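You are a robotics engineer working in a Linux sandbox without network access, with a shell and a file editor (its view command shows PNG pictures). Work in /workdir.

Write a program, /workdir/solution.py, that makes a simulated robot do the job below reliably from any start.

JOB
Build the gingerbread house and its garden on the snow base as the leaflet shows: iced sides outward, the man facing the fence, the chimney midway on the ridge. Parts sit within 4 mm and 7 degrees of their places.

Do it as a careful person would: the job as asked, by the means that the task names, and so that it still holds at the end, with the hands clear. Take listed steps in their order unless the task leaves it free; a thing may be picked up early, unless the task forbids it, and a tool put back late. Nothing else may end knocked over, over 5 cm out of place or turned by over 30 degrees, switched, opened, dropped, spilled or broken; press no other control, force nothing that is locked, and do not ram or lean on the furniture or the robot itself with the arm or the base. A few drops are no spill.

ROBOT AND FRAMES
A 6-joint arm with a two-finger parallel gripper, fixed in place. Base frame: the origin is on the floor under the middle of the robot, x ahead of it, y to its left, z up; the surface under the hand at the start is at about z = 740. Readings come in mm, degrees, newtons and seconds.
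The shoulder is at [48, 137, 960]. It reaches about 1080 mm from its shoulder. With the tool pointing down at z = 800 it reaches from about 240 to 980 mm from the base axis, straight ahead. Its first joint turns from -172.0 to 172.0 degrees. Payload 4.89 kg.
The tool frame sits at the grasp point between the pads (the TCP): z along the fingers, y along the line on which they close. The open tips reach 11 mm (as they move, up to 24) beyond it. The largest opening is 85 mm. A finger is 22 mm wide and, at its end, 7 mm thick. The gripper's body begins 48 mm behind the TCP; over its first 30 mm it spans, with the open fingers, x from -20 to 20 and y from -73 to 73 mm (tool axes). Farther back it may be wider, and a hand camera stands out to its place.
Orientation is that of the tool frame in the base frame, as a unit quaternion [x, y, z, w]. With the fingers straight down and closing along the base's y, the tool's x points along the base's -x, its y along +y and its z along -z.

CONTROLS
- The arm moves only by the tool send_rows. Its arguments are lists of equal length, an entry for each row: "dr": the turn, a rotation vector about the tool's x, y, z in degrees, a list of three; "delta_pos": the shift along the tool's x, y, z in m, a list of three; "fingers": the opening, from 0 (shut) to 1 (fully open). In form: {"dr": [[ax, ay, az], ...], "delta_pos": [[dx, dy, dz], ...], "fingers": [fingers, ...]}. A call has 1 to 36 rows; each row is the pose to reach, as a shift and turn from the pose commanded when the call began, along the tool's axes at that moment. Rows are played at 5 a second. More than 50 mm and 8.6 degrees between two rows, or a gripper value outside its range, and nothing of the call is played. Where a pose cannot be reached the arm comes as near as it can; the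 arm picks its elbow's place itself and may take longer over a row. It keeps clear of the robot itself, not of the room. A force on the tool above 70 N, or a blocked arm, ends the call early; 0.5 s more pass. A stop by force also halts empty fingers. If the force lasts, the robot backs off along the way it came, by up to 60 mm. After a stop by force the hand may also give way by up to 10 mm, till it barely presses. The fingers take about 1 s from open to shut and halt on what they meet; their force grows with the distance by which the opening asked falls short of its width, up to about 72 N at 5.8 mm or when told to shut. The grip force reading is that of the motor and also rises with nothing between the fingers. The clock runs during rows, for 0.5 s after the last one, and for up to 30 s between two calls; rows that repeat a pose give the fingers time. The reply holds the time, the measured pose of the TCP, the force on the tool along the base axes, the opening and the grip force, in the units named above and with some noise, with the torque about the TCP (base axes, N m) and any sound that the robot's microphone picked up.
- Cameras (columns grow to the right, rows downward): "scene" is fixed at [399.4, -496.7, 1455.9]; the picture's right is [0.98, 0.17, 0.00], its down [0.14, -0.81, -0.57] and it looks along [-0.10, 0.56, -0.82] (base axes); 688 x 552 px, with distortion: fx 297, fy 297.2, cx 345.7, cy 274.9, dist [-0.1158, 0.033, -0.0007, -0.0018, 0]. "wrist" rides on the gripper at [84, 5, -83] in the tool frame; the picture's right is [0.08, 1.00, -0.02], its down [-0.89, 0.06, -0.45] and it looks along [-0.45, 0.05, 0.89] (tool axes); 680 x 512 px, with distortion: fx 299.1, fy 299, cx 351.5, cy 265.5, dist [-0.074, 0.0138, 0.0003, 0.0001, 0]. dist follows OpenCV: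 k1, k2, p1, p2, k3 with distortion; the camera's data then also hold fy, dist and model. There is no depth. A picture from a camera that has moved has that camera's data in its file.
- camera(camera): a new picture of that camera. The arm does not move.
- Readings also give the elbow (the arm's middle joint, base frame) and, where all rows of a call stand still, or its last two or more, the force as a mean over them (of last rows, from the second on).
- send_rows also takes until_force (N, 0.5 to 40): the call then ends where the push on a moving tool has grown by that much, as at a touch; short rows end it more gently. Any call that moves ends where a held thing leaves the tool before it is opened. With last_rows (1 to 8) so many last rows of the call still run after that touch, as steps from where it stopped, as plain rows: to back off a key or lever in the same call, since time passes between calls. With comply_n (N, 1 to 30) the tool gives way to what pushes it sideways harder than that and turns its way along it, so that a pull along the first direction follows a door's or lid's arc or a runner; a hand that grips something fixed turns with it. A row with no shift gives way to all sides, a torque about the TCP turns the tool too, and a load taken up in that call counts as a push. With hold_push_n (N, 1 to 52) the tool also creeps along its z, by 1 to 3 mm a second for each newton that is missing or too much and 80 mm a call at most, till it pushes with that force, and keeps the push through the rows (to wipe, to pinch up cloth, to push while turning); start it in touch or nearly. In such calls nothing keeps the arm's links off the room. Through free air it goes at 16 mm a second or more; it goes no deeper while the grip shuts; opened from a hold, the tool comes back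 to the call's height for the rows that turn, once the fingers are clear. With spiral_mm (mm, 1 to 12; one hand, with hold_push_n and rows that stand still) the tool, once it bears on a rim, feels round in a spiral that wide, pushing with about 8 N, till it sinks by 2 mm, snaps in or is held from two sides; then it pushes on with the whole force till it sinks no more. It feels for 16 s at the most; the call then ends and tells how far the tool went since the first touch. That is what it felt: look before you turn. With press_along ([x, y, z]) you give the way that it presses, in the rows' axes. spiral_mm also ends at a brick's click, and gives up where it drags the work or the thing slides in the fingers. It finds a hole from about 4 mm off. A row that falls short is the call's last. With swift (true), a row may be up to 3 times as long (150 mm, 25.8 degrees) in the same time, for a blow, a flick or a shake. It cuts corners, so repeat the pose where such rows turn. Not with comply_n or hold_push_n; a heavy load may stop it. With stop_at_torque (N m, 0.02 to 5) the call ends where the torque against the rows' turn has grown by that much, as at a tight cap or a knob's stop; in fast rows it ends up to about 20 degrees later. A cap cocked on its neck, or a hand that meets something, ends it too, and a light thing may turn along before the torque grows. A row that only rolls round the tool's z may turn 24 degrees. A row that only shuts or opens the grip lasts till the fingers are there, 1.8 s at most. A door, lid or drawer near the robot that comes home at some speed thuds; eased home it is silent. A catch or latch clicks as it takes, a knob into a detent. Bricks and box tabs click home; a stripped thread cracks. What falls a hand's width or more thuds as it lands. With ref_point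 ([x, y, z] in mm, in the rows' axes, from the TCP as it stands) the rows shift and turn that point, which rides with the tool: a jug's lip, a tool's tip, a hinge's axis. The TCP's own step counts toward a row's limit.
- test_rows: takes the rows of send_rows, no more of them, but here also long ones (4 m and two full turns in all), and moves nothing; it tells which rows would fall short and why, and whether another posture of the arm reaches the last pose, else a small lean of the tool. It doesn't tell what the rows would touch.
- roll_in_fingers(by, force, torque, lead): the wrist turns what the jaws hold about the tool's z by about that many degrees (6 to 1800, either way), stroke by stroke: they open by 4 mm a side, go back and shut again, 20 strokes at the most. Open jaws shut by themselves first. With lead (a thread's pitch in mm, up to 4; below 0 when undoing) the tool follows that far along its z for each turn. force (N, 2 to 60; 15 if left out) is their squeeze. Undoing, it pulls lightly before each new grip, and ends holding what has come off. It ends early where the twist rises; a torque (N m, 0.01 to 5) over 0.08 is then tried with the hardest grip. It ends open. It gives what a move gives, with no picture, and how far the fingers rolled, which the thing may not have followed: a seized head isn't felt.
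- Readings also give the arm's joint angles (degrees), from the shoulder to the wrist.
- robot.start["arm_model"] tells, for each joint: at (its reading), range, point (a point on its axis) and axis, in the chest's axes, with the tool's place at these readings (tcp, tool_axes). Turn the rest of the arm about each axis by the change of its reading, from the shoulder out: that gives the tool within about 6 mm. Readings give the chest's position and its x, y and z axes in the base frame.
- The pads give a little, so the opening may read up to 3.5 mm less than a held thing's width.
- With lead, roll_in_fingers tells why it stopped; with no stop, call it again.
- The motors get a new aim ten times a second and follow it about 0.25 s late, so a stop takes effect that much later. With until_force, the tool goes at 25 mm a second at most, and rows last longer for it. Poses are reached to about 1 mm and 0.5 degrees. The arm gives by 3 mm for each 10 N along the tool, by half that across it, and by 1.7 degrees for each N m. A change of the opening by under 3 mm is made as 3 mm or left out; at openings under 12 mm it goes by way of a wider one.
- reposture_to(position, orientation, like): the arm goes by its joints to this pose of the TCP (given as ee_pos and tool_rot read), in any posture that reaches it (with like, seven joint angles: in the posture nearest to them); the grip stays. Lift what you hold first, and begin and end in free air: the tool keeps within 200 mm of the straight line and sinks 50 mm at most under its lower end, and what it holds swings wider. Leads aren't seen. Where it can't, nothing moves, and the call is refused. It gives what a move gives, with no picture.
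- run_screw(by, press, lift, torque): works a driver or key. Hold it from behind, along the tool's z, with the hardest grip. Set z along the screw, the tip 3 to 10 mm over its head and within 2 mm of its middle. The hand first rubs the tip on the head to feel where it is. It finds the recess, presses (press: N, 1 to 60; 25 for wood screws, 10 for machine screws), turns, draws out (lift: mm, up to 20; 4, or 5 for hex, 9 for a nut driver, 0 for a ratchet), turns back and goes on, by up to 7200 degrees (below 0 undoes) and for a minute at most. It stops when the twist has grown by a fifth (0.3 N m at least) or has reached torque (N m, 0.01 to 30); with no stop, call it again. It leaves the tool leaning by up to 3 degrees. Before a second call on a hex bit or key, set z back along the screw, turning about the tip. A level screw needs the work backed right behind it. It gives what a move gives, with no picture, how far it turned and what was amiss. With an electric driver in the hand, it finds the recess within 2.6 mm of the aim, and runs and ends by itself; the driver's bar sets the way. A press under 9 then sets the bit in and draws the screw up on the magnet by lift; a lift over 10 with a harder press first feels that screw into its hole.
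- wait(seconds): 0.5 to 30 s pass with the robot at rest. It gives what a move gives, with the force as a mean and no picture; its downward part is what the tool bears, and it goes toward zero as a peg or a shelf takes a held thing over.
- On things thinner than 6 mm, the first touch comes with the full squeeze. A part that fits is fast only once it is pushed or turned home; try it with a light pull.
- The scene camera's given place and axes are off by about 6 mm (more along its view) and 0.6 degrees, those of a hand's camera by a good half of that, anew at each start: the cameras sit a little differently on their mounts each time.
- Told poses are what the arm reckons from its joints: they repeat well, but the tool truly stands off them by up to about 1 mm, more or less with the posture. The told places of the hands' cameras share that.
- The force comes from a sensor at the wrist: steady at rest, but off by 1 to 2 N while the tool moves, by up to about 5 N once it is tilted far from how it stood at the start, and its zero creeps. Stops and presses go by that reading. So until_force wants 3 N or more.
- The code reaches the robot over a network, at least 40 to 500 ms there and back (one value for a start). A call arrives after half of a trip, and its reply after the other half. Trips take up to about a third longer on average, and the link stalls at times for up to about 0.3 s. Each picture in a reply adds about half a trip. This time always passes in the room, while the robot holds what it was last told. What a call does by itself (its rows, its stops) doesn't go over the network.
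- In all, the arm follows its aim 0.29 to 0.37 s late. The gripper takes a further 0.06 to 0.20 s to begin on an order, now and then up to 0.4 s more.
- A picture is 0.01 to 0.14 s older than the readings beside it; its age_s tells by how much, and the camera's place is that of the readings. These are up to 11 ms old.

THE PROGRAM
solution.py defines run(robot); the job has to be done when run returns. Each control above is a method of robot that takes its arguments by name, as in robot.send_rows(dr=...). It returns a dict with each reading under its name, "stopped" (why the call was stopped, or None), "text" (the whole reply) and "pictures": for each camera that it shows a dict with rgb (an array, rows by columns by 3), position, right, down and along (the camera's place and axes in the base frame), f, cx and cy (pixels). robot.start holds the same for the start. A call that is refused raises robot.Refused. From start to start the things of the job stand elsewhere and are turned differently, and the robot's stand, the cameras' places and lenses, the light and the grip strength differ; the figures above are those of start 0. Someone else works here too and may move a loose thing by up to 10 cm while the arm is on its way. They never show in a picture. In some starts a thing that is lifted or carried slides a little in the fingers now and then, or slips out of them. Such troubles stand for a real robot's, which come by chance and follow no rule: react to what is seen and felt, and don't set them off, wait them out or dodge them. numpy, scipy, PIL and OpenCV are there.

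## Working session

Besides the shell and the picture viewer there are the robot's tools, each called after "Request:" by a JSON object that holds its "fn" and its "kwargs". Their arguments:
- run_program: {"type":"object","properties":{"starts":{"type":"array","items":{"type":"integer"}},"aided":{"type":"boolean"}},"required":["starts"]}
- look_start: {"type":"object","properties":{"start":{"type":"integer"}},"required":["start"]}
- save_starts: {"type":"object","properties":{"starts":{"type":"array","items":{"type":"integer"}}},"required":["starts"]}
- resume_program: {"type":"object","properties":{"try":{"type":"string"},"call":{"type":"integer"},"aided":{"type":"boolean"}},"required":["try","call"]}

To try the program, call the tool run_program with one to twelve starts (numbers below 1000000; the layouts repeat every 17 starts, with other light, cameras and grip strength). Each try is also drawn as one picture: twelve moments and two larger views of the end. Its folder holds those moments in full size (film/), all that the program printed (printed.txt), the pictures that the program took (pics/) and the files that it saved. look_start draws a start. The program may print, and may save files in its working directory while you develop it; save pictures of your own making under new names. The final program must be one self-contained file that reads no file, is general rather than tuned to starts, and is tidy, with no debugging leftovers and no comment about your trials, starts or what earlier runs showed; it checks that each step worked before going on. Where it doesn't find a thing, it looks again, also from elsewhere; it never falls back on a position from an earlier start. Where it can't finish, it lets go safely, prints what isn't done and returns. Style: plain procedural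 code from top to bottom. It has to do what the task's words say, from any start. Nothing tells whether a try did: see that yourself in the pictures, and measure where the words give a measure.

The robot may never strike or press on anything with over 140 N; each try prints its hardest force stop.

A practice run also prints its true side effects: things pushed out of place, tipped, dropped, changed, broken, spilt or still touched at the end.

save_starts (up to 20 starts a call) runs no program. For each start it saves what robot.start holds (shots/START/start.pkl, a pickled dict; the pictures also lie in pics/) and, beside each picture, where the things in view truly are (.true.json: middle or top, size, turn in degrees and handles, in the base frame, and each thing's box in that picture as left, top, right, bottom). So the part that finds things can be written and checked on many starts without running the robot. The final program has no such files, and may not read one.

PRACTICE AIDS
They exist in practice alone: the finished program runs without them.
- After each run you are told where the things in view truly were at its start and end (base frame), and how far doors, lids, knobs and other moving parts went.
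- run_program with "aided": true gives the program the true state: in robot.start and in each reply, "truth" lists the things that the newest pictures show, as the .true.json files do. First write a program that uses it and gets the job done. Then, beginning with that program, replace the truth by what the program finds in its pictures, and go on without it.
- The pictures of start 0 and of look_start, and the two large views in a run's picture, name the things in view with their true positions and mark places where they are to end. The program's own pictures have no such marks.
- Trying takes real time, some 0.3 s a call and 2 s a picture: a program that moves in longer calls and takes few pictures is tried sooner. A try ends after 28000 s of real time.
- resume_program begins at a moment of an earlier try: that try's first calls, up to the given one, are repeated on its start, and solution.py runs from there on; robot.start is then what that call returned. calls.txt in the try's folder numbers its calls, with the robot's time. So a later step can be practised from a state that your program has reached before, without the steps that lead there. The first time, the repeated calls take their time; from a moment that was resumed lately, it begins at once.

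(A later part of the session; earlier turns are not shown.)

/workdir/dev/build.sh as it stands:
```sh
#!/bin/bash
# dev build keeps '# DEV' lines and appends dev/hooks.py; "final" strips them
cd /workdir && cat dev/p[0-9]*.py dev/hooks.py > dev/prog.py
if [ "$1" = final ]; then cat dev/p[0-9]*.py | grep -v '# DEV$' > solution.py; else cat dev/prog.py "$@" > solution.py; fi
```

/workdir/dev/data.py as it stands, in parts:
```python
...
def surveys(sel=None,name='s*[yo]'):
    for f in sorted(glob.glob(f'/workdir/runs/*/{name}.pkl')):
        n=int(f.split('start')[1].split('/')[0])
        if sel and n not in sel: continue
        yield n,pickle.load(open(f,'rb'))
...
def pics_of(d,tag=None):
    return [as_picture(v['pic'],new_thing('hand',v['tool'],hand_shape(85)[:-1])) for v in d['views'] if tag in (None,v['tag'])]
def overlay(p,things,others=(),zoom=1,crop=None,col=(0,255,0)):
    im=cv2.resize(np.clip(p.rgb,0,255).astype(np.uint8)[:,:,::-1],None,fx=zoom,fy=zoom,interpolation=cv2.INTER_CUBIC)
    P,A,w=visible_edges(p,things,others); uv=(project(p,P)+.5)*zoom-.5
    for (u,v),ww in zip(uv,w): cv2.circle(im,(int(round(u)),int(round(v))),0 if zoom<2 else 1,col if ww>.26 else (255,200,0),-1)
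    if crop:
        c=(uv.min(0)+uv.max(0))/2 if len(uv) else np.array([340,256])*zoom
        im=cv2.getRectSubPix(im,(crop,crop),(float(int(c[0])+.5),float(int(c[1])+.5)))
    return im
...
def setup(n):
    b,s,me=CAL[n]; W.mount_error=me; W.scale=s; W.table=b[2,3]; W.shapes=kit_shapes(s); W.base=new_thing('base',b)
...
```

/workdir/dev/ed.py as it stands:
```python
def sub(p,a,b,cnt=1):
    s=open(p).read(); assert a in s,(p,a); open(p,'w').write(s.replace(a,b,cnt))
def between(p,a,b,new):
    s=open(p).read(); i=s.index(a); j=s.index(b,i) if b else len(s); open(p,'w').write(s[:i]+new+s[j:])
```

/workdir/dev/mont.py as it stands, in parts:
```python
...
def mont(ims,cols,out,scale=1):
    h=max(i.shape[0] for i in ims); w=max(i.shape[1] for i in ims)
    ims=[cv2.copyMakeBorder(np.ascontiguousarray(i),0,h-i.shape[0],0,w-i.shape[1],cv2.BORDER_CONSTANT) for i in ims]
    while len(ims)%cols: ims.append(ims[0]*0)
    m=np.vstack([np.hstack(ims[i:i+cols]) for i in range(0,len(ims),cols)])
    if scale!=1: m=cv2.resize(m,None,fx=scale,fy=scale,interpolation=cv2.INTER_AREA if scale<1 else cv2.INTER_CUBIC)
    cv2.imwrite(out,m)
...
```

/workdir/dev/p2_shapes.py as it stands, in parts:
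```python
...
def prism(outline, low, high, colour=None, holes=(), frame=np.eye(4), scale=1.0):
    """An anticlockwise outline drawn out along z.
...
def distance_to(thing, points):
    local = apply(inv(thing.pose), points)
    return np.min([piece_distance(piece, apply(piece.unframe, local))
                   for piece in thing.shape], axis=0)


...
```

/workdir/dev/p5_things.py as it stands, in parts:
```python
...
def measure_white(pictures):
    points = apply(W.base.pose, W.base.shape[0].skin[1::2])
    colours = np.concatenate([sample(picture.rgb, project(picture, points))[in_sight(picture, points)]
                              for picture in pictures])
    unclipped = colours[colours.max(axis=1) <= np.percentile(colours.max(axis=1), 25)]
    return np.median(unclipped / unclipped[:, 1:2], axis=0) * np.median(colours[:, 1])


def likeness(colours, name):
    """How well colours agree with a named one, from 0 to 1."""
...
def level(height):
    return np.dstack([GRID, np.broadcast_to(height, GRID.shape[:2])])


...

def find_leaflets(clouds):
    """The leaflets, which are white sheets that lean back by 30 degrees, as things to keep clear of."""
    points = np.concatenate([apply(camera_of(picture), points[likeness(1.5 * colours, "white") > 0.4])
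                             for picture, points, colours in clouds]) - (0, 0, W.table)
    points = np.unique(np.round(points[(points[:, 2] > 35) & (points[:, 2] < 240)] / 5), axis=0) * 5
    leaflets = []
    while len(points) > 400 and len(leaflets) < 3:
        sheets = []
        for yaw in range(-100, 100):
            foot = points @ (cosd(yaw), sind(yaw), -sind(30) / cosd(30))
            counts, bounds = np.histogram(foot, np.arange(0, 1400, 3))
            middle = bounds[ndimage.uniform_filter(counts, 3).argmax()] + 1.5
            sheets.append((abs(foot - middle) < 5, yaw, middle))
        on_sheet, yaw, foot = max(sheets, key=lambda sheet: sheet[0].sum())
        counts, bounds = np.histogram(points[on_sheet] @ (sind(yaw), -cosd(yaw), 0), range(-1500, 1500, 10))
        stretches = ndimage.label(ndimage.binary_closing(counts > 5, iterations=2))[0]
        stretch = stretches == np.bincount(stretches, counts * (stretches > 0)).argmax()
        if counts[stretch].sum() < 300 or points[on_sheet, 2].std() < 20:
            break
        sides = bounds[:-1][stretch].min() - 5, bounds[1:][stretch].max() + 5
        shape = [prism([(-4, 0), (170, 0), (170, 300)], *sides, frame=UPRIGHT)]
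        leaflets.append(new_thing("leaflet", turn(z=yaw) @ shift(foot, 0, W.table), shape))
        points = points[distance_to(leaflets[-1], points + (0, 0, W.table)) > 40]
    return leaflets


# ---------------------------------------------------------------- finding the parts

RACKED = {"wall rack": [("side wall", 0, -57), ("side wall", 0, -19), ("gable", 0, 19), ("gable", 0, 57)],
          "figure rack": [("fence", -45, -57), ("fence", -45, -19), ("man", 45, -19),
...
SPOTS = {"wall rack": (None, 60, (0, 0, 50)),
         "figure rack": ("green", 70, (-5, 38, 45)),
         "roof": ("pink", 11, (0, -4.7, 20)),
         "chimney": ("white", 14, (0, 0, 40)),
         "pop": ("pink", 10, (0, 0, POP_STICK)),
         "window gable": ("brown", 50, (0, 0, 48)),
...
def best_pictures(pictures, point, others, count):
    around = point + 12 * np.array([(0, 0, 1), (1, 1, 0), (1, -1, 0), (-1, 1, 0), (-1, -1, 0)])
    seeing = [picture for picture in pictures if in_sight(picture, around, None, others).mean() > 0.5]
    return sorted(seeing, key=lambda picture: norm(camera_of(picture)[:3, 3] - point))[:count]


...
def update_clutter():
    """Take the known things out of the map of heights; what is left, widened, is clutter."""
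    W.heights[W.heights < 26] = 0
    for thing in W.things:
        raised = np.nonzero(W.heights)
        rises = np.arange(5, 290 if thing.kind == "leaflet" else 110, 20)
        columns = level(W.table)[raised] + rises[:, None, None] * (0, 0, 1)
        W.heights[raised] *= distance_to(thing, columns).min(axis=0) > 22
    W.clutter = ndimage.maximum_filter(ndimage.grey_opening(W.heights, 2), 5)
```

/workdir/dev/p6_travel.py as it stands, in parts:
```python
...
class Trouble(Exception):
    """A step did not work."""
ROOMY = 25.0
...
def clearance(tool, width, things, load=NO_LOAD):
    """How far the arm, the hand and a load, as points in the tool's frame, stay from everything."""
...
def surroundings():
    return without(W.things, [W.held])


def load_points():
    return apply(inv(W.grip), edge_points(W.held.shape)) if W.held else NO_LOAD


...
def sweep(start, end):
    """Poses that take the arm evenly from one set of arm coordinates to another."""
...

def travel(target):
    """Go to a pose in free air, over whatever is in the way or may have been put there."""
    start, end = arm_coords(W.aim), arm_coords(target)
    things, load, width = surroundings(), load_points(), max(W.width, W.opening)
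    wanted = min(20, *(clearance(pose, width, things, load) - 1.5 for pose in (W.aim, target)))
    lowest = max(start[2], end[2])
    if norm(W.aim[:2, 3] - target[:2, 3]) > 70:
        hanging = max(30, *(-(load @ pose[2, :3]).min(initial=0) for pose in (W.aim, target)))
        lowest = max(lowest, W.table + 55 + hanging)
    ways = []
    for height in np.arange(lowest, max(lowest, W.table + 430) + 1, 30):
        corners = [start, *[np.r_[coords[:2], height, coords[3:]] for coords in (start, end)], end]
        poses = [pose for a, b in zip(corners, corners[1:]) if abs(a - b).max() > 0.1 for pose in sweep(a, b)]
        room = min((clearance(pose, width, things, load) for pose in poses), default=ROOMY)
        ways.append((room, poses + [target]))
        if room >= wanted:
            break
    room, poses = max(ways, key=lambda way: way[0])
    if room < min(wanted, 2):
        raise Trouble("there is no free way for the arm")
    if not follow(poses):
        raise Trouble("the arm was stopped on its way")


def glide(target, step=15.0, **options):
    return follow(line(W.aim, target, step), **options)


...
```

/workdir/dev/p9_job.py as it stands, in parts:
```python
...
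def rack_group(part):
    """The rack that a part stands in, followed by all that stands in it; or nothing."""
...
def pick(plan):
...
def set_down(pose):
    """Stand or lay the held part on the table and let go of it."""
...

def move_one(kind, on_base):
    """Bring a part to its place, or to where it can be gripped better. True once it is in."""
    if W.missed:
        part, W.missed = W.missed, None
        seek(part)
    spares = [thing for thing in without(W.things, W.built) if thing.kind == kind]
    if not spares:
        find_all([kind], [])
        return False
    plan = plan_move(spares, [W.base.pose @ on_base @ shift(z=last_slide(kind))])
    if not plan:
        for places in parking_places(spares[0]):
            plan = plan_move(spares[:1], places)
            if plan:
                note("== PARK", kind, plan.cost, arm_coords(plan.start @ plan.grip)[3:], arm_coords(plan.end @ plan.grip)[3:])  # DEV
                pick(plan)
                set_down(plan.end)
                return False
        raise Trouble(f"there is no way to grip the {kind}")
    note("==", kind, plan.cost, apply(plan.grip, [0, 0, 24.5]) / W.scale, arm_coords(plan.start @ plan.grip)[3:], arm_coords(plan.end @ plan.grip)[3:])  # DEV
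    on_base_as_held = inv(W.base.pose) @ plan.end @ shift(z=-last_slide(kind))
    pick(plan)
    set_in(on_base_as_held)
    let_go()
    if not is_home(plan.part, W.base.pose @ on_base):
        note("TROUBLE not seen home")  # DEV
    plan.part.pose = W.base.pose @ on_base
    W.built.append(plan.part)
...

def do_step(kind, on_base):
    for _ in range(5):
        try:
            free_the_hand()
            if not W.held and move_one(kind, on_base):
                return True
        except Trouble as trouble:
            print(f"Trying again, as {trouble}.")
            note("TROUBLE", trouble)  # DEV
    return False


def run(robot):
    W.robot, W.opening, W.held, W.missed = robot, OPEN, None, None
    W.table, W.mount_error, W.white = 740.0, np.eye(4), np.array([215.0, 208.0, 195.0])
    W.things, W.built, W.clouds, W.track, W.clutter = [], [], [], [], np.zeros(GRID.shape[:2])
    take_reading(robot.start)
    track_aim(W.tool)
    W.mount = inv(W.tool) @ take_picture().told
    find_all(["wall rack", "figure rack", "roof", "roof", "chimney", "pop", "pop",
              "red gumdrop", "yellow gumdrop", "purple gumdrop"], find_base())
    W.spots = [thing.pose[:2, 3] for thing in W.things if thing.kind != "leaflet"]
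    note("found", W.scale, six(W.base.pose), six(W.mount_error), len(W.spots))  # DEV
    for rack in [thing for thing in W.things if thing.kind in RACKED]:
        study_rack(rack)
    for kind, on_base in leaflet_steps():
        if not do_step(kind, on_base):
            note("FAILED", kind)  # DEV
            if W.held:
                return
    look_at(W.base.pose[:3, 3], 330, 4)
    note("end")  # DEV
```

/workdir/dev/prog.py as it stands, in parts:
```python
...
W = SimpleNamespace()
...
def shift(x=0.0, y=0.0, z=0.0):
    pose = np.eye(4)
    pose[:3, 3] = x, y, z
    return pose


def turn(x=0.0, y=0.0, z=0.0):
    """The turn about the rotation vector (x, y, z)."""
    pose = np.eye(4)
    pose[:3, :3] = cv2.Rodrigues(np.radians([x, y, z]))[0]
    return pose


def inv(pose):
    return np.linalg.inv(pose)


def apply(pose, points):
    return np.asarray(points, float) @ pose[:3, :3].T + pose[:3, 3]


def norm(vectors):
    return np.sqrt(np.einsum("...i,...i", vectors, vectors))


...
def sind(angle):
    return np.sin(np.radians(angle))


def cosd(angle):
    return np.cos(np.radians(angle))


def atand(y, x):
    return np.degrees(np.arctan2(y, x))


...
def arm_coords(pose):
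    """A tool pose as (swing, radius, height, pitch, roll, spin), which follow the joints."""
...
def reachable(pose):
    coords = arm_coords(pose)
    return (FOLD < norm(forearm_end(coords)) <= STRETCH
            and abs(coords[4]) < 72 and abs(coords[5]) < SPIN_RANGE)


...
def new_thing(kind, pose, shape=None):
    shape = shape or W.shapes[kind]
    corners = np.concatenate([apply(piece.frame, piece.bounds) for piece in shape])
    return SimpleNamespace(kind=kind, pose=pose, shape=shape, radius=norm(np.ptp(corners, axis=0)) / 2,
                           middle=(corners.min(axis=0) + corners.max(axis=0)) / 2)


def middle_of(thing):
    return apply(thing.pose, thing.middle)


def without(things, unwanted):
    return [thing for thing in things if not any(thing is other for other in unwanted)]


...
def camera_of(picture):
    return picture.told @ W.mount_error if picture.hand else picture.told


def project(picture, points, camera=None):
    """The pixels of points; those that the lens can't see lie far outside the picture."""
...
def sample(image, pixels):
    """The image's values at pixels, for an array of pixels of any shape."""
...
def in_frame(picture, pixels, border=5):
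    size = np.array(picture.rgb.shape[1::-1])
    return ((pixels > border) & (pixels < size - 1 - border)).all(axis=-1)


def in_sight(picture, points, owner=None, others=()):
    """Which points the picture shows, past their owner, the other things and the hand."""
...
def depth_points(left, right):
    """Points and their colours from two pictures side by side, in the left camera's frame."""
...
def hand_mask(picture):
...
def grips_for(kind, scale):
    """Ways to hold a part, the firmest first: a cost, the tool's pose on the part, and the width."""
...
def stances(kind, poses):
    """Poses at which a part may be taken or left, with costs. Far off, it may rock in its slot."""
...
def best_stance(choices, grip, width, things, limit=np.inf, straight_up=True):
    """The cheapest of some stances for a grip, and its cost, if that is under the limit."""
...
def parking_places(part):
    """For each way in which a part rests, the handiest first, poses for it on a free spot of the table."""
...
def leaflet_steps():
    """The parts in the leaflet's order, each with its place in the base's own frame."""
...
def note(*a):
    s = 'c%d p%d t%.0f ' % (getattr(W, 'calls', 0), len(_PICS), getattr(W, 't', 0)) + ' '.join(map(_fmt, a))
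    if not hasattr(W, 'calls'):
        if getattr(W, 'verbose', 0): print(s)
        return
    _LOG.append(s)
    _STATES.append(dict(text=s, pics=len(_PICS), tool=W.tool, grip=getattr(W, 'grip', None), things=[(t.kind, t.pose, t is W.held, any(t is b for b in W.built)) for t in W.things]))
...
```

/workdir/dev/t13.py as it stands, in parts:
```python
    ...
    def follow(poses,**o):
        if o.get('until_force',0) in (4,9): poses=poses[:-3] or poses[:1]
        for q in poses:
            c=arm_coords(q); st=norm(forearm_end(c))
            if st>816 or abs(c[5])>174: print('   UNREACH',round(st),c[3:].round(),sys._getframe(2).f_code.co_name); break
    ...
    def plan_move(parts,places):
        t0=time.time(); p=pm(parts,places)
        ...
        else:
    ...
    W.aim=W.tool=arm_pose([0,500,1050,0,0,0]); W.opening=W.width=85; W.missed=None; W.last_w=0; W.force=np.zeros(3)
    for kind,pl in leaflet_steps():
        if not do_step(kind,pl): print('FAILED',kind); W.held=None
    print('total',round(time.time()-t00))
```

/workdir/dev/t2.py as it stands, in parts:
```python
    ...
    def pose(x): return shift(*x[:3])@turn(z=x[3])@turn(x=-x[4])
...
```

View /workdir/tmp/a.png

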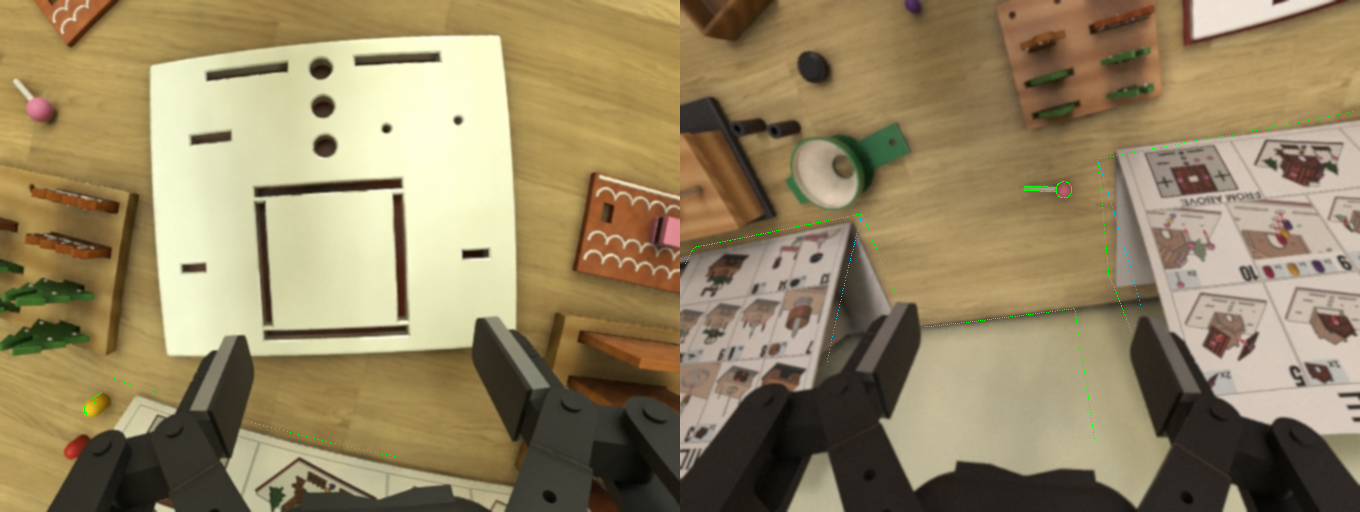

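```bash
cd /workdir/dev && cat t11.py && python - <<'E'
from ed import *
sub('p5_things.py','def find_leaflets','''def sheet_side(frame, rough, outward, pictures):
    """Where a leaflet's white foot ends on one side; its depth points reach a little farther."""
    sides = rough + outward * np.arange(-45, 6)
    points = apply(frame, [[(0.58 * z, side, z) for z in (4, 8, 12, 16)] for side in sides])
    near = sorted(pictures, key=lambda picture: norm(camera_of(picture)[:3, 3] - points[0, 0]))
    views = [likeness(1.5 * sample(picture.rgb, project(picture, points)), "white").mean(axis=1)
             for picture in near if in_sight(picture, points[:, 0]).all()][:6]
    white = np.mean(views or [0 * sides], axis=0)
    return sides[white > 0.5 * white.max()][-1] + 3 * outward if white.max() > 0.25 else rough


def find_leaflets''')
sub('p5_things.py','''        sides = bounds[:-1][stretch].min() - 5, bounds[1:][stretch].max() + 5
''','''        frame, pictures = turn(z=yaw) @ shift(foot, 0, W.table), [cloud[0] for cloud in clouds]
        sides = (sheet_side(frame, bounds[:-1][stretch].min() - 5, -1, pictures),
                 sheet_side(frame, bounds[1:][stretch].max() + 5, 1, pictures))
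''')
sub('p5_things.py','new_thing("leaflet", turn(z=yaw) @ shift(foot, 0, W.table), shape)','new_thing("leaflet", frame, shape)')
sub('p5_things.py','W.table)) > 40]','W.table)) > 60]')
sub('p5_things.py','''columns).min(axis=0) > 22''','''columns).min(axis=0) > margin''')
sub('p5_things.py','''        rises = np.arange(5, 290 if thing.kind == "leaflet" else 110, 20)
        columns = level(W.table)[raised] + rises[:, None, None] * (0, 0, 1)''','''        top, margin = (290, 50) if thing.kind == "leaflet" else (110, 22)
        columns = level(W.table)[raised] + np.arange(5, top, 20)[:, None, None] * (0, 0, 1)''')
E
cat > t19.py <<'E'
from data import *
ims=[]
for n,d in surveys(eval(sys.argv[1]),'stereo'):
    setup(n); P=pics_of(d); W.white=measure_white(pics_of(d,'cal'))
    L=pics_of(d,'survey'); R=pics_of(d,'pair'); clouds=[(a,*depth_points(a,b)) for a,b in zip(L,R)]
    lf=find_leaflets(clouds); l=min(lf,key=lambda l:distance_to(l,[W.base.pose[:3,3]])[0]); b=l.shape[0].bounds
    print(n,[np.ptp(x.shape[0].bounds[:,2]) for x in lf])
    for y in b[:,2]:
        c=apply(l.pose,(20,-y,30)); p=best_pictures(P,c,[],1)[0]; im=overlay(p,[l],zoom=2,col=(255,0,0)); u=project(p,c)*2
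        ims.append(cv2.getRectSubPix(im,(220,220),(float(int(u[0])+.5),float(int(u[1])+.5))))
mont(ims,6,'/workdir/tmp/a.png')
E
./build.sh; python t19.py 'range(204,213)'
```

```text
from data import *
import time,prog
np.set_printoptions(precision=2,suppress=True,linewidth=200)
for n,d in surveys(eval(sys.argv[1]),'stereo'):
    setup(n); P=pics_of(d,'survey'); Q=pics_of(d,'pair'); C=pics_of(d,'cal'); t0=time.time()
    W.white=measure_white(P+C); clouds=[(p,*depth_points(p,q)) for p,q in zip(P,Q)]
    W.heights=height_map(clouds); L=find_leaflets(clouds); W.things=[W.base]+L; update_clutter()
    print(n,'leaf',[(np.round(apply(l.pose,[0,-l.shape[0].bounds[:,2].mean(),0])[:2]),round(rotvec(l.pose)[2]),round(np.ptp(l.shape[0].bounds[:,2]))) for l in L],end=' ')
    for kind in list(SPOTS)+['roof','pop']:
        F=candidates(kind,P+C,W.things); W.things+=F[0][1]; update_clutter(); print(kind[:4],np.array([f[0] for f in F[:2]]),end=' ')
    print(round(time.time()-t0))
    T=true_things(d['start']['truth'],W.table,W.scale)
    for t in W.things:
        if t.kind in ICING:
            u=min(T,key=lambda u:gap(u.pose,t.pose)[0]); t.kind,t.pose,t.shape=u.kind,u.pose,u.shape
    pickle.dump(([(t.kind,t.pose,t.shape if t.kind=='leaflet' else None) for t in W.things],W.clutter),open(f'/workdir/tmp/world{n}.pkl','wb'))
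204 [np.float64(450.0), np.float64(478.0)]
205 [np.float64(488.0), np.float64(344.0), np.float64(386.0)]
206 [np.float64(450.0), np.float64(428.0)]
207 [np.float64(457.0)]
208 [np.float64(468.0), np.float64(258.0)]
209 [np.float64(478.0), np.float64(343.0)]
210 [np.float64(488.0), np.float64(267.0)]
211 [np.float64(385.0), np.float64(246.0)]
212 [np.float64(486.0), np.float64(228.0)]
```

View /workdir/tmp/a.png

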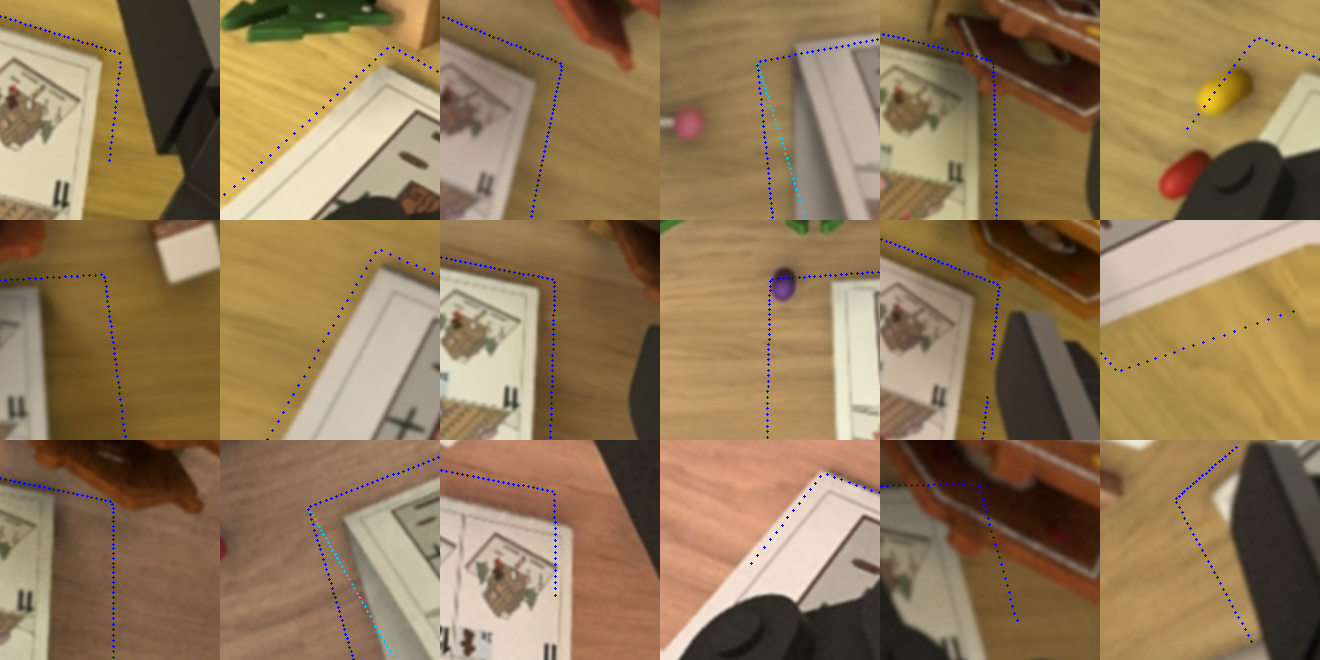

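```bash
cd /workdir/dev && python - <<'E'
from ed import *
sub('p5_things.py','(0.58 * z, side, z)','(0.58 * z, -side, z)')
sub('p5_things.py','np.arange(-45, 6)','np.arange(-55, 30)')
sub('p5_things.py','its depth points reach a little farther','its depth points tell that only roughly')
E
./build.sh; python t19.py 'range(204,213)' | sed 's/np.float64//g'
```

```text
204 [(438.0), (471.0)]
205 [(464.0), (359.0), (434.0)]
206 [(386.0), (409.0)]
207 [(415.0)]
208 [(418.0), (290.0)]
209 [(400.0), (421.0)]
210 [(430.0), (286.0)]
211 [(385.0), (255.0)]
212 [(458.0), (284.0)]
```

View /workdir/tmp/a.png

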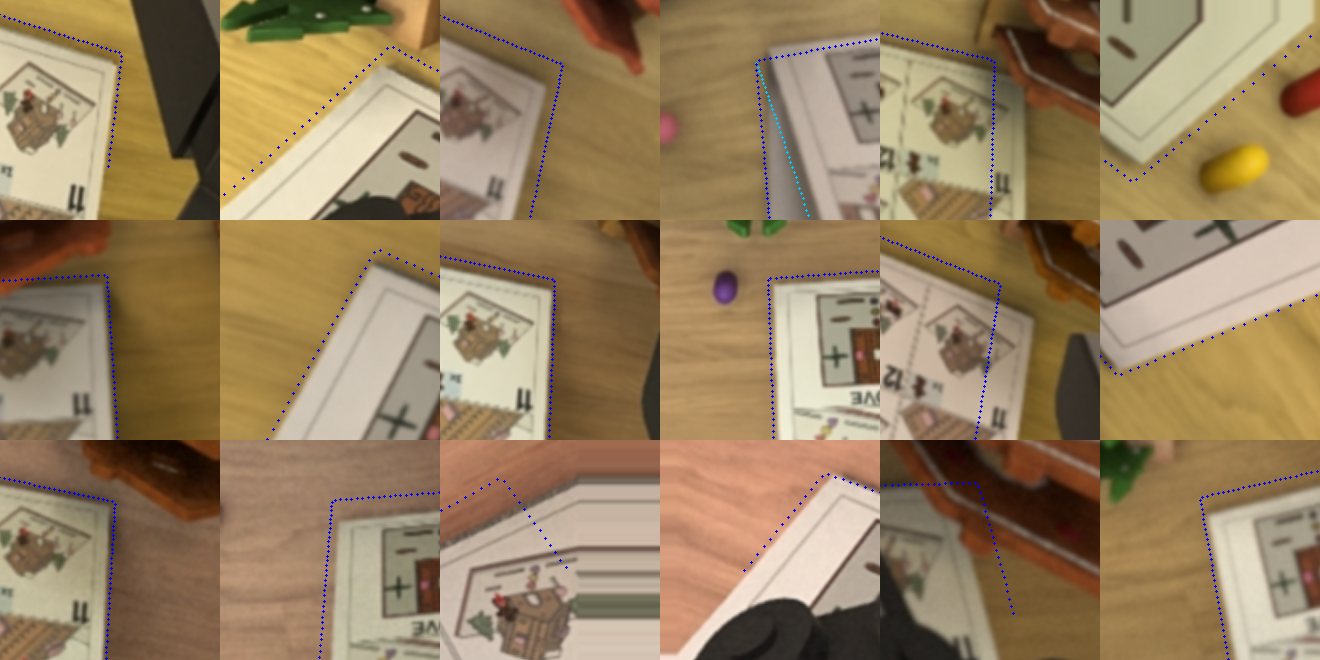

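```bash
cd /workdir/dev && python - <<'E'
from ed import *
between('p5_things.py','def sheet_side','def find_leaflets','''def sheet_side(frame, rough, outward, pictures):
    """Where a leaflet's white margin ends on one side; its depth points tell that only roughly."""
    sides = rough + outward * np.arange(-60, 61)
    points = apply(frame, [[(0.58 * z, -side, z) for z in range(5, 160, 10)] for side in sides])
    total, count = np.zeros(len(sides) - 10), 10.0
    for picture in pictures:
        if norm(camera_of(picture)[:3, 3] - points[60, 0]) < 650:
            pixels = project(picture, points)
            seen = in_frame(picture, pixels) & (sample(hand_mask(picture), pixels) == 0)
            colours = sample(picture.rgb, pixels)
            white = likeness(2.5 * colours, "white") * seen
            step = norm(colours[4:-6] - colours[10:]) / (norm(colours[4:-6]) + 20) * seen[10:]
            total += (np.minimum(step, 0.3) * np.sqrt(white[4:-6] * white[:-10])).sum(axis=1)
            count += seen[10:].sum(axis=1)
    note("side", (total / count).max(), (total / count).argmax() - 53)  # DEV
    return sides[10 + np.argmax(total / count)] if (total / count).max() > 0.06 else rough + 15 * outward


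''')
E
./build.sh; sed -i 's/^ims=\[\]/ims=[]; W.verbose=1/' t19.py; python t19.py 'range(204,213)' | sed 's/np.float64//g; s/c0 p0 t0 side//' | tr '\n' ' '
```

```text
 0.20 -14  0.19 -22  0.17 -16  0.00 -53 204 [(440.0), (472.0)]  0.09 -21  0.13 -24  0.16 -19  0.00 -53  0.04 54  0.08 35 205 [(441.0), (339.0), (423.0)]  0.13 -11  0.22 -30  0.16 -20  0.00 -53 206 [(415.0), (418.0)]  0.23 -33  0.21 -15 207 [(418.0)]  0.19 -13  0.23 -34  0.07 -34  0.00 -53 208 [(419.0), (234.0)]  0.09 -18  0.16 -26  0.08 -53  0.04 -53 209 [(432.0), (335.0)]  0.15 -33  0.16 -20  0.20 -17  0.07 -29 210 [(433.0), (220.0)]  0.12 13  0.14 -23  0.16 -13  0.07 -9 211 [(396.0), (214.0)]  0.11 -19  0.18 -14  0.15 -19  0.00 -53 212 [(443.0), (219.0)] 
```

View /workdir/tmp/a.png

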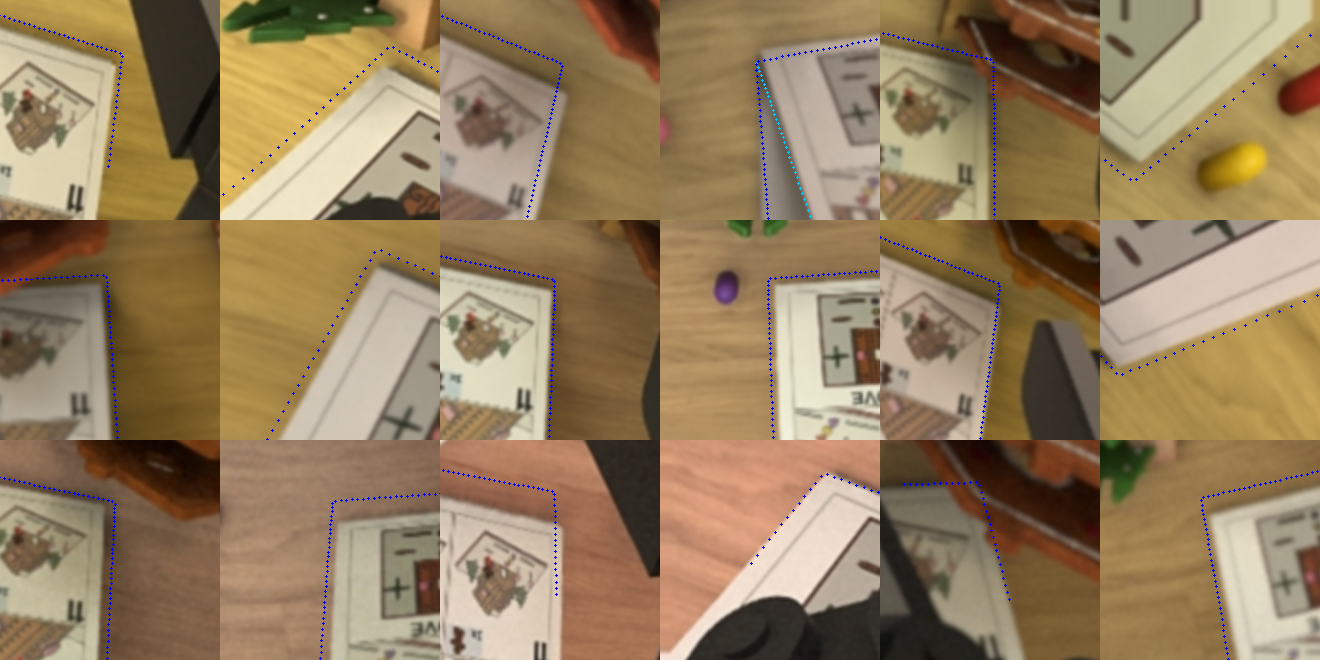

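```bash
cd /workdir/dev && python - <<'E'
from ed import *
sub('p5_things.py','''    note("side", (total / count).max(), (total / count).argmax() - 53)  # DEV
    return sides[10 + np.argmax(total / count)] if (total / count).max() > 0.06 else rough + 15 * outward
''','''    clarity = total / count
    return sides[10 + clarity.argmax()] + 3 * outward if clarity.max() > 0.08 else rough + 15 * outward
''')
between('p5_things.py','        on_sheet, yaw, foot = max(','        shape = [prism([(-4','''        on_sheet, yaw, foot = max(sheets, key=lambda sheet: sheet[0].sum())
        counts, bounds = np.histogram(points[on_sheet] @ (sind(yaw), -cosd(yaw), 0), range(-1500, 1500, 10))
        stretches = ndimage.label(ndimage.binary_closing(counts > 5, iterations=2))[0]
        stretch = stretches == np.bincount(stretches, counts * (stretches > 0)).argmax()
        if counts[stretch].sum() < 300 or points[on_sheet, 2].std() < 20:
            break
        span = bounds[:-1][stretch]
        frame, half = turn(z=yaw) @ shift(foot, -span.mean()), np.ptp(span) / 2 + 5
        for tolerance in (15, 10, 6):
            x, y, z = apply(inv(frame), points).T
            near = (abs(x - 0.58 * z) < tolerance) & (abs(y) < half)
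            slant, offset = np.polyfit(y[near], (x - 0.58 * z)[near], 1)
            frame = frame @ shift(offset) @ turn(z=-atand(slant, 1))
        frame = shift(z=W.table) @ frame
        sides = [sheet_side(frame, half * outward, outward, [cloud[0] for cloud in clouds]) for outward in (-1, 1)]
''')
sub('p5_things.py','(290, 50)','(290, 40)')
sub('p5_things.py','(cosd(yaw), sind(yaw), -sind(30) / cosd(30))','(cosd(yaw), sind(yaw), -0.58)')
between('p6_travel.py','def travel(target)','def glide','''def room_at(pose):
    return clearance(pose, max(W.width, W.opening), surroundings(), load_points())


def lead_out(pose):
    """Poses from this one to where the arm can rise freely: back along the tool, if need be."""
    ways = []
    for back in (0, 40, 80):
        poses = [pose @ shift(z=-step) for step in range(0, back + 1, 20)]
        rising = [shift(z=rise) @ poses[-1] for rise in range(15, 151, 15)]
        if reachable(poses[-1]) or not back:
            ways.append((min(10, *map(room_at, poses + rising)) - back / 50, poses))
    return max(ways, key=lambda way: way[0])[1]


def travel(target):
    """Go to a pose in free air, over whatever is in the way or may have been put there."""
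    leaving, arriving = lead_out(W.aim), lead_out(target)[::-1]
    start, end = arm_coords(leaving[-1]), arm_coords(arriving[0])
    wanted = min(map(room_at, leaving + arriving)) * 0.8
    lowest = max(start[2], end[2])
    if norm(W.aim[:2, 3] - target[:2, 3]) > 70:
        hanging = max(30, *(-(load_points() @ pose[2, :3]).min(initial=0) for pose in (W.aim, target)))
        lowest = max(lowest, W.table + 55 + hanging)
    ways = []
    for height in np.arange(lowest, max(lowest, W.table + 430) + 1, 30):
        corners = [start, *[np.r_[coords[:2], height, coords[3:]] for coords in (start, end)], end]
        legs = [sweep(a, b) if abs(a - b).max() > 0.1 else [] for a, b in zip(corners, corners[1:])]
        up, over, down = (min(map(room_at, leg), default=ROOMY) for leg in legs)
        ways.append((min(over, 2 * up, 2 * down), leaving[1:] + sum(legs, []) + arriving))
        if ways[-1][0] >= wanted:
            break
    room, poses = max(ways, key=lambda way: way[0])
    if room < min(3 * wanted, 1.5):
        raise Trouble("there is no free way for the arm")
    if not follow(poses):
        raise Trouble("the arm was stopped on its way")


''')
sub('p6_travel.py','''    wanted = min(map(room_at, leaving + arriving)) * 0.8
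''','''    tightest = min(map(room_at, leaving + arriving))
''')
sub('p6_travel.py','''        ways.append((min(over, 2 * up, 2 * down), leaving[1:] + sum(legs, []) + arriving))
        if ways[-1][0] >= wanted:
            break
    room, poses = max(ways, key=lambda way: way[0])
    if room < min(3 * wanted, 1.5):
        raise Trouble("there is no free way for the arm")
''','''        if min(up, over, down) > min(tightest - 1, 1.5):
            ways.append((min(over, 20) + min(up, down, 8), leaving[1:] + sum(legs, []) + arriving))
            if over >= (20 if len(legs[1]) > 3 else 0.8 * tightest):
                break
    if not ways:
        raise Trouble("there is no free way for the arm")
''')
sub('p6_travel.py','''    if not follow(poses):
        raise Trouble("the arm was stopped''','''    if not follow(max(ways, key=lambda way: way[0])[1]):
        raise Trouble("the arm was stopped''')
sub('p9_job.py','def move_one(','''def park(part):
    """Move a part to a free spot where it can be gripped better. False if it can't be gripped."""
    for places in parking_places(part):
        plan = plan_move([part], places)
        if plan:
            note("== PARK", part.kind, plan.cost, arm_coords(plan.start @ plan.grip)[3:], arm_coords(plan.end @ plan.grip)[3:])  # DEV
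            pick(plan)
            set_down(plan.end)
            return True
    return False


def clear_the_way(steps):
    """Move aside a loose part that the steps before its own would box in. True if there is none."""
    for index, (kind, _) in enumerate(steps):
        earlier = [new_thing(other, W.base.pose @ place) for other, place in steps[:index]]
        for part in W.things:
            if part.kind == kind and distance_to(W.base, [middle_of(part)])[0] < 90 and not rack_group(part):
                things, choices = without(W.things, [part]) + earlier, stances(kind, [part.pose])
                if all(best_stance(choices, grip, width, things, 10 - firmness)[0] is None
                       for firmness, grip, width in grips_for(kind, W.scale)) and park(part):
                    return False
    return True


def move_one(''')
between('p9_job.py','    if not plan:\n        for places','    note("==", kind, plan','''    if not plan:
        if not any(map(park, spares)):
            raise Trouble(f"there is no way to grip the {kind}")
        return False
''')
sub('p9_job.py','def do_step(kind, on_base):','def persist(step, *details):\n    """Work at a step till it is done, through troubles. False if it does not come off."""')
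sub('p9_job.py','move_one(kind, on_base):\n                return True','step(*details):\n                return True')
sub('p9_job.py','''    for kind, on_base in leaflet_steps():
        if not do_step(kind, on_base):''','''    persist(clear_the_way, leaflet_steps())
    for kind, on_base in leaflet_steps():
        if not persist(move_one, kind, on_base):''')
sub('t13.py','    for kind,pl in leaflet_steps():','    persist(clear_the_way,leaflet_steps())\n    for kind,pl in leaflet_steps():')
sub('t13.py','do_step(kind','persist(move_one,kind')
sub('t11.py',"list(SPOTS)+['roof','pop']","['wall rack','figure rack','roof','roof','chimney','pop','pop','red gumdrop','yellow gumdrop','purple gumdrop']")
sub('t11.py','P+C,W.things)','P+C)')
sub('t11.py',"    print(n,'leaf'","    print(n,end=' ') or 0 and print(n,'leaf'")
E
./build.sh; export OMP_NUM_THREADS=1; (python t11.py 212,204,206,208; python t13.py 212,204,206,208 7.6) > ../tmp/o1 2>&1 & (python t11.py 205,210,207,209,211; python t13.py 205,210,207,209,211 7.6) > ../tmp/o2 2>&1; wait; cat ../tmp/o1 ../tmp/o2 | uniq
```

```text
204 wall [0.73] figu [0.5] roof [0.66] roof [0.59] chim [0.68] pop [0.54] pop [0.57] red  [0.85 0.24] yell [0.43 0.26] purp [0.87 0.26] 23
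206 wall [0.59] figu [0.42] roof [0.55] roof [0.5  0.06] chim [0.54] pop [0.53] pop [0.54] red  [0.84 0.17] yell [0.62 0.17] purp [0.86 0.26] 25
208 wall [0.68] figu [0.53] roof [0.6] roof [0.54 0.08] chim [0.69] pop [0.67] pop [0.52] red  [0.86 0.17] yell [0.79 0.25] purp [0.93 0.22] 25
212 wall [0.51] figu [0.39 0.06] roof [0.55] roof [0.53 0.07] chim [0.52] pop [0.68] pop [0.63] red  [0.73 0.25] yell [0.54 0.2 ] purp [0.82 0.13] 29
== 212
window gable no plan 5
window gable PARK cost 4.1/5.5 tip [-7.  0. 86.] w 7 lean 30 [  8.  29. -74.] [-21. -22. 135.] room 12.8 25.0 0.2
total 60
== 204
door gable     cost 4.8/8.2 tip [-21.   0.  59.] w 6 lean 30 [ 12.  28. 115.] [-30.   1.   2.] room 25.0 5.4 0.9
pop            cost 8.1/10.6 tip [ 3.  0. 48.] w 20 lean 30 [ 50. -12.  10.] [-16. -26. -56.] room 4.1 14.9 1.2
pop            cost 8.1/10.8 tip [-3.  0. 48.] w 20 lean 30 [51. -8.  6.] [-16. -26. -57.] room 3.6 16.5 0.5
total 54
== 206
total 55
== 208
pop no plan 0
pop PARK       cost 5.5/7.8 tip [-3.  0. 52.] w 23 lean 75 [-18.  17.  43.] [  3.   6. 122.] room 3.8 7.0 0.1
total 54
205 wall [0.55] figu [0.38] roof [0.51] roof [0.5  0.08] chim [0.59] pop [0.49] pop [0.5] red  [0.72 0.19] yell [0.38 0.25] purp [0.85 0.2 ] 25
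207 wall [0.62] figu [0.45 0.09] roof [0.54] roof [0.56] chim [0.56] pop [0.6] pop [0.61] red  [0.59 0.17] yell [0.56 0.2 ] purp [0.83 0.24] 25
209 wall [0.59 0.11] figu [0.48] roof [0.6] roof [0.48 0.06] chim [0.56] pop [0.58] pop [0.55] red  [0.66 0.22] yell [0.63 0.34] purp [0.88 0.29] 29
210 wall [0.68] figu [0.47 0.07] roof [0.69] roof [0.68] chim [0.62] pop [0.62] pop [0.62] red  [0.89 0.18] yell [0.58 0.31] purp [0.91 0.32] 25
211 wall [0.73] figu [0.37] roof [0.55] roof [0.57 0.08] chim [0.66] pop [0.55] pop [0.58] red  [0.89 0.13] yell [0.78 0.2 ] purp [0.94 0.24] 24
== 205
side wall      cost 7.3/7.8 tip [-30.   0.  59.] w 7 lean 15 [ 12.  10. -39.] [15. -3. 11.] room 7.0 25.0 1.0
pop no plan 1
Trying again, as there is no way to grip the pop.
pop no plan 1
Trying again, as there is no way to grip the pop.
pop no plan 1
Trying again, as there is no way to grip the pop.
pop no plan 1
Trying again, as there is no way to grip the pop.
pop no plan 1
Trying again, as there is no way to grip the pop.
FAILED pop
total 64
== 210
pop PARK       cost 5.5/6.9 tip [-3.  0. 52.] w 22 lean 75 [   6.   -2. -160.] [  3.   6. 115.] room 6.5 6.8 0.6
side wall      cost 8.3/9.8 tip [-35.   0.  58.] w 7 lean 15 [  6.  14. 115.] [ -3. -15. -80.] room 3.6 25.0 1.2
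total 59
== 207
side wall      cost 7.3/8.1 tip [-30.   0.  59.] w 7 lean 15 [  -5.   14. -112.] [ 14.   7. -25.] room 5.4 25.0 1.4
pop            cost 4.9/7.9 tip [ 0.  0. 48.] w 21 lean 45 [-36.  -3.  -4.] [ -5. -45.  97.] room 3.2 25.0 0.4
total 50
== 209
pop            cost 7.8/10.2 tip [ 0.  0. 49.] w 23 lean 45 [36. -6.  8.] [  32.  -33. -139.] room 4.3 15.8 1.1
pop no plan 0
pop PARK       cost 5.2/6.6 tip [-3.  0. 52.] w 23 lean 75 [-24.   7.  15.] [  3.   6. 122.] room 4.9 7.1 0.1
total 53
== 211
door gable no plan 2
door gable PARK cost 6.0/9.2 tip [-40.   6.  85.] w 13 lean 57 [  56.   13. -139.] [ 35. -49. -83.] room 6.4 25.0 0.3
total 65
```

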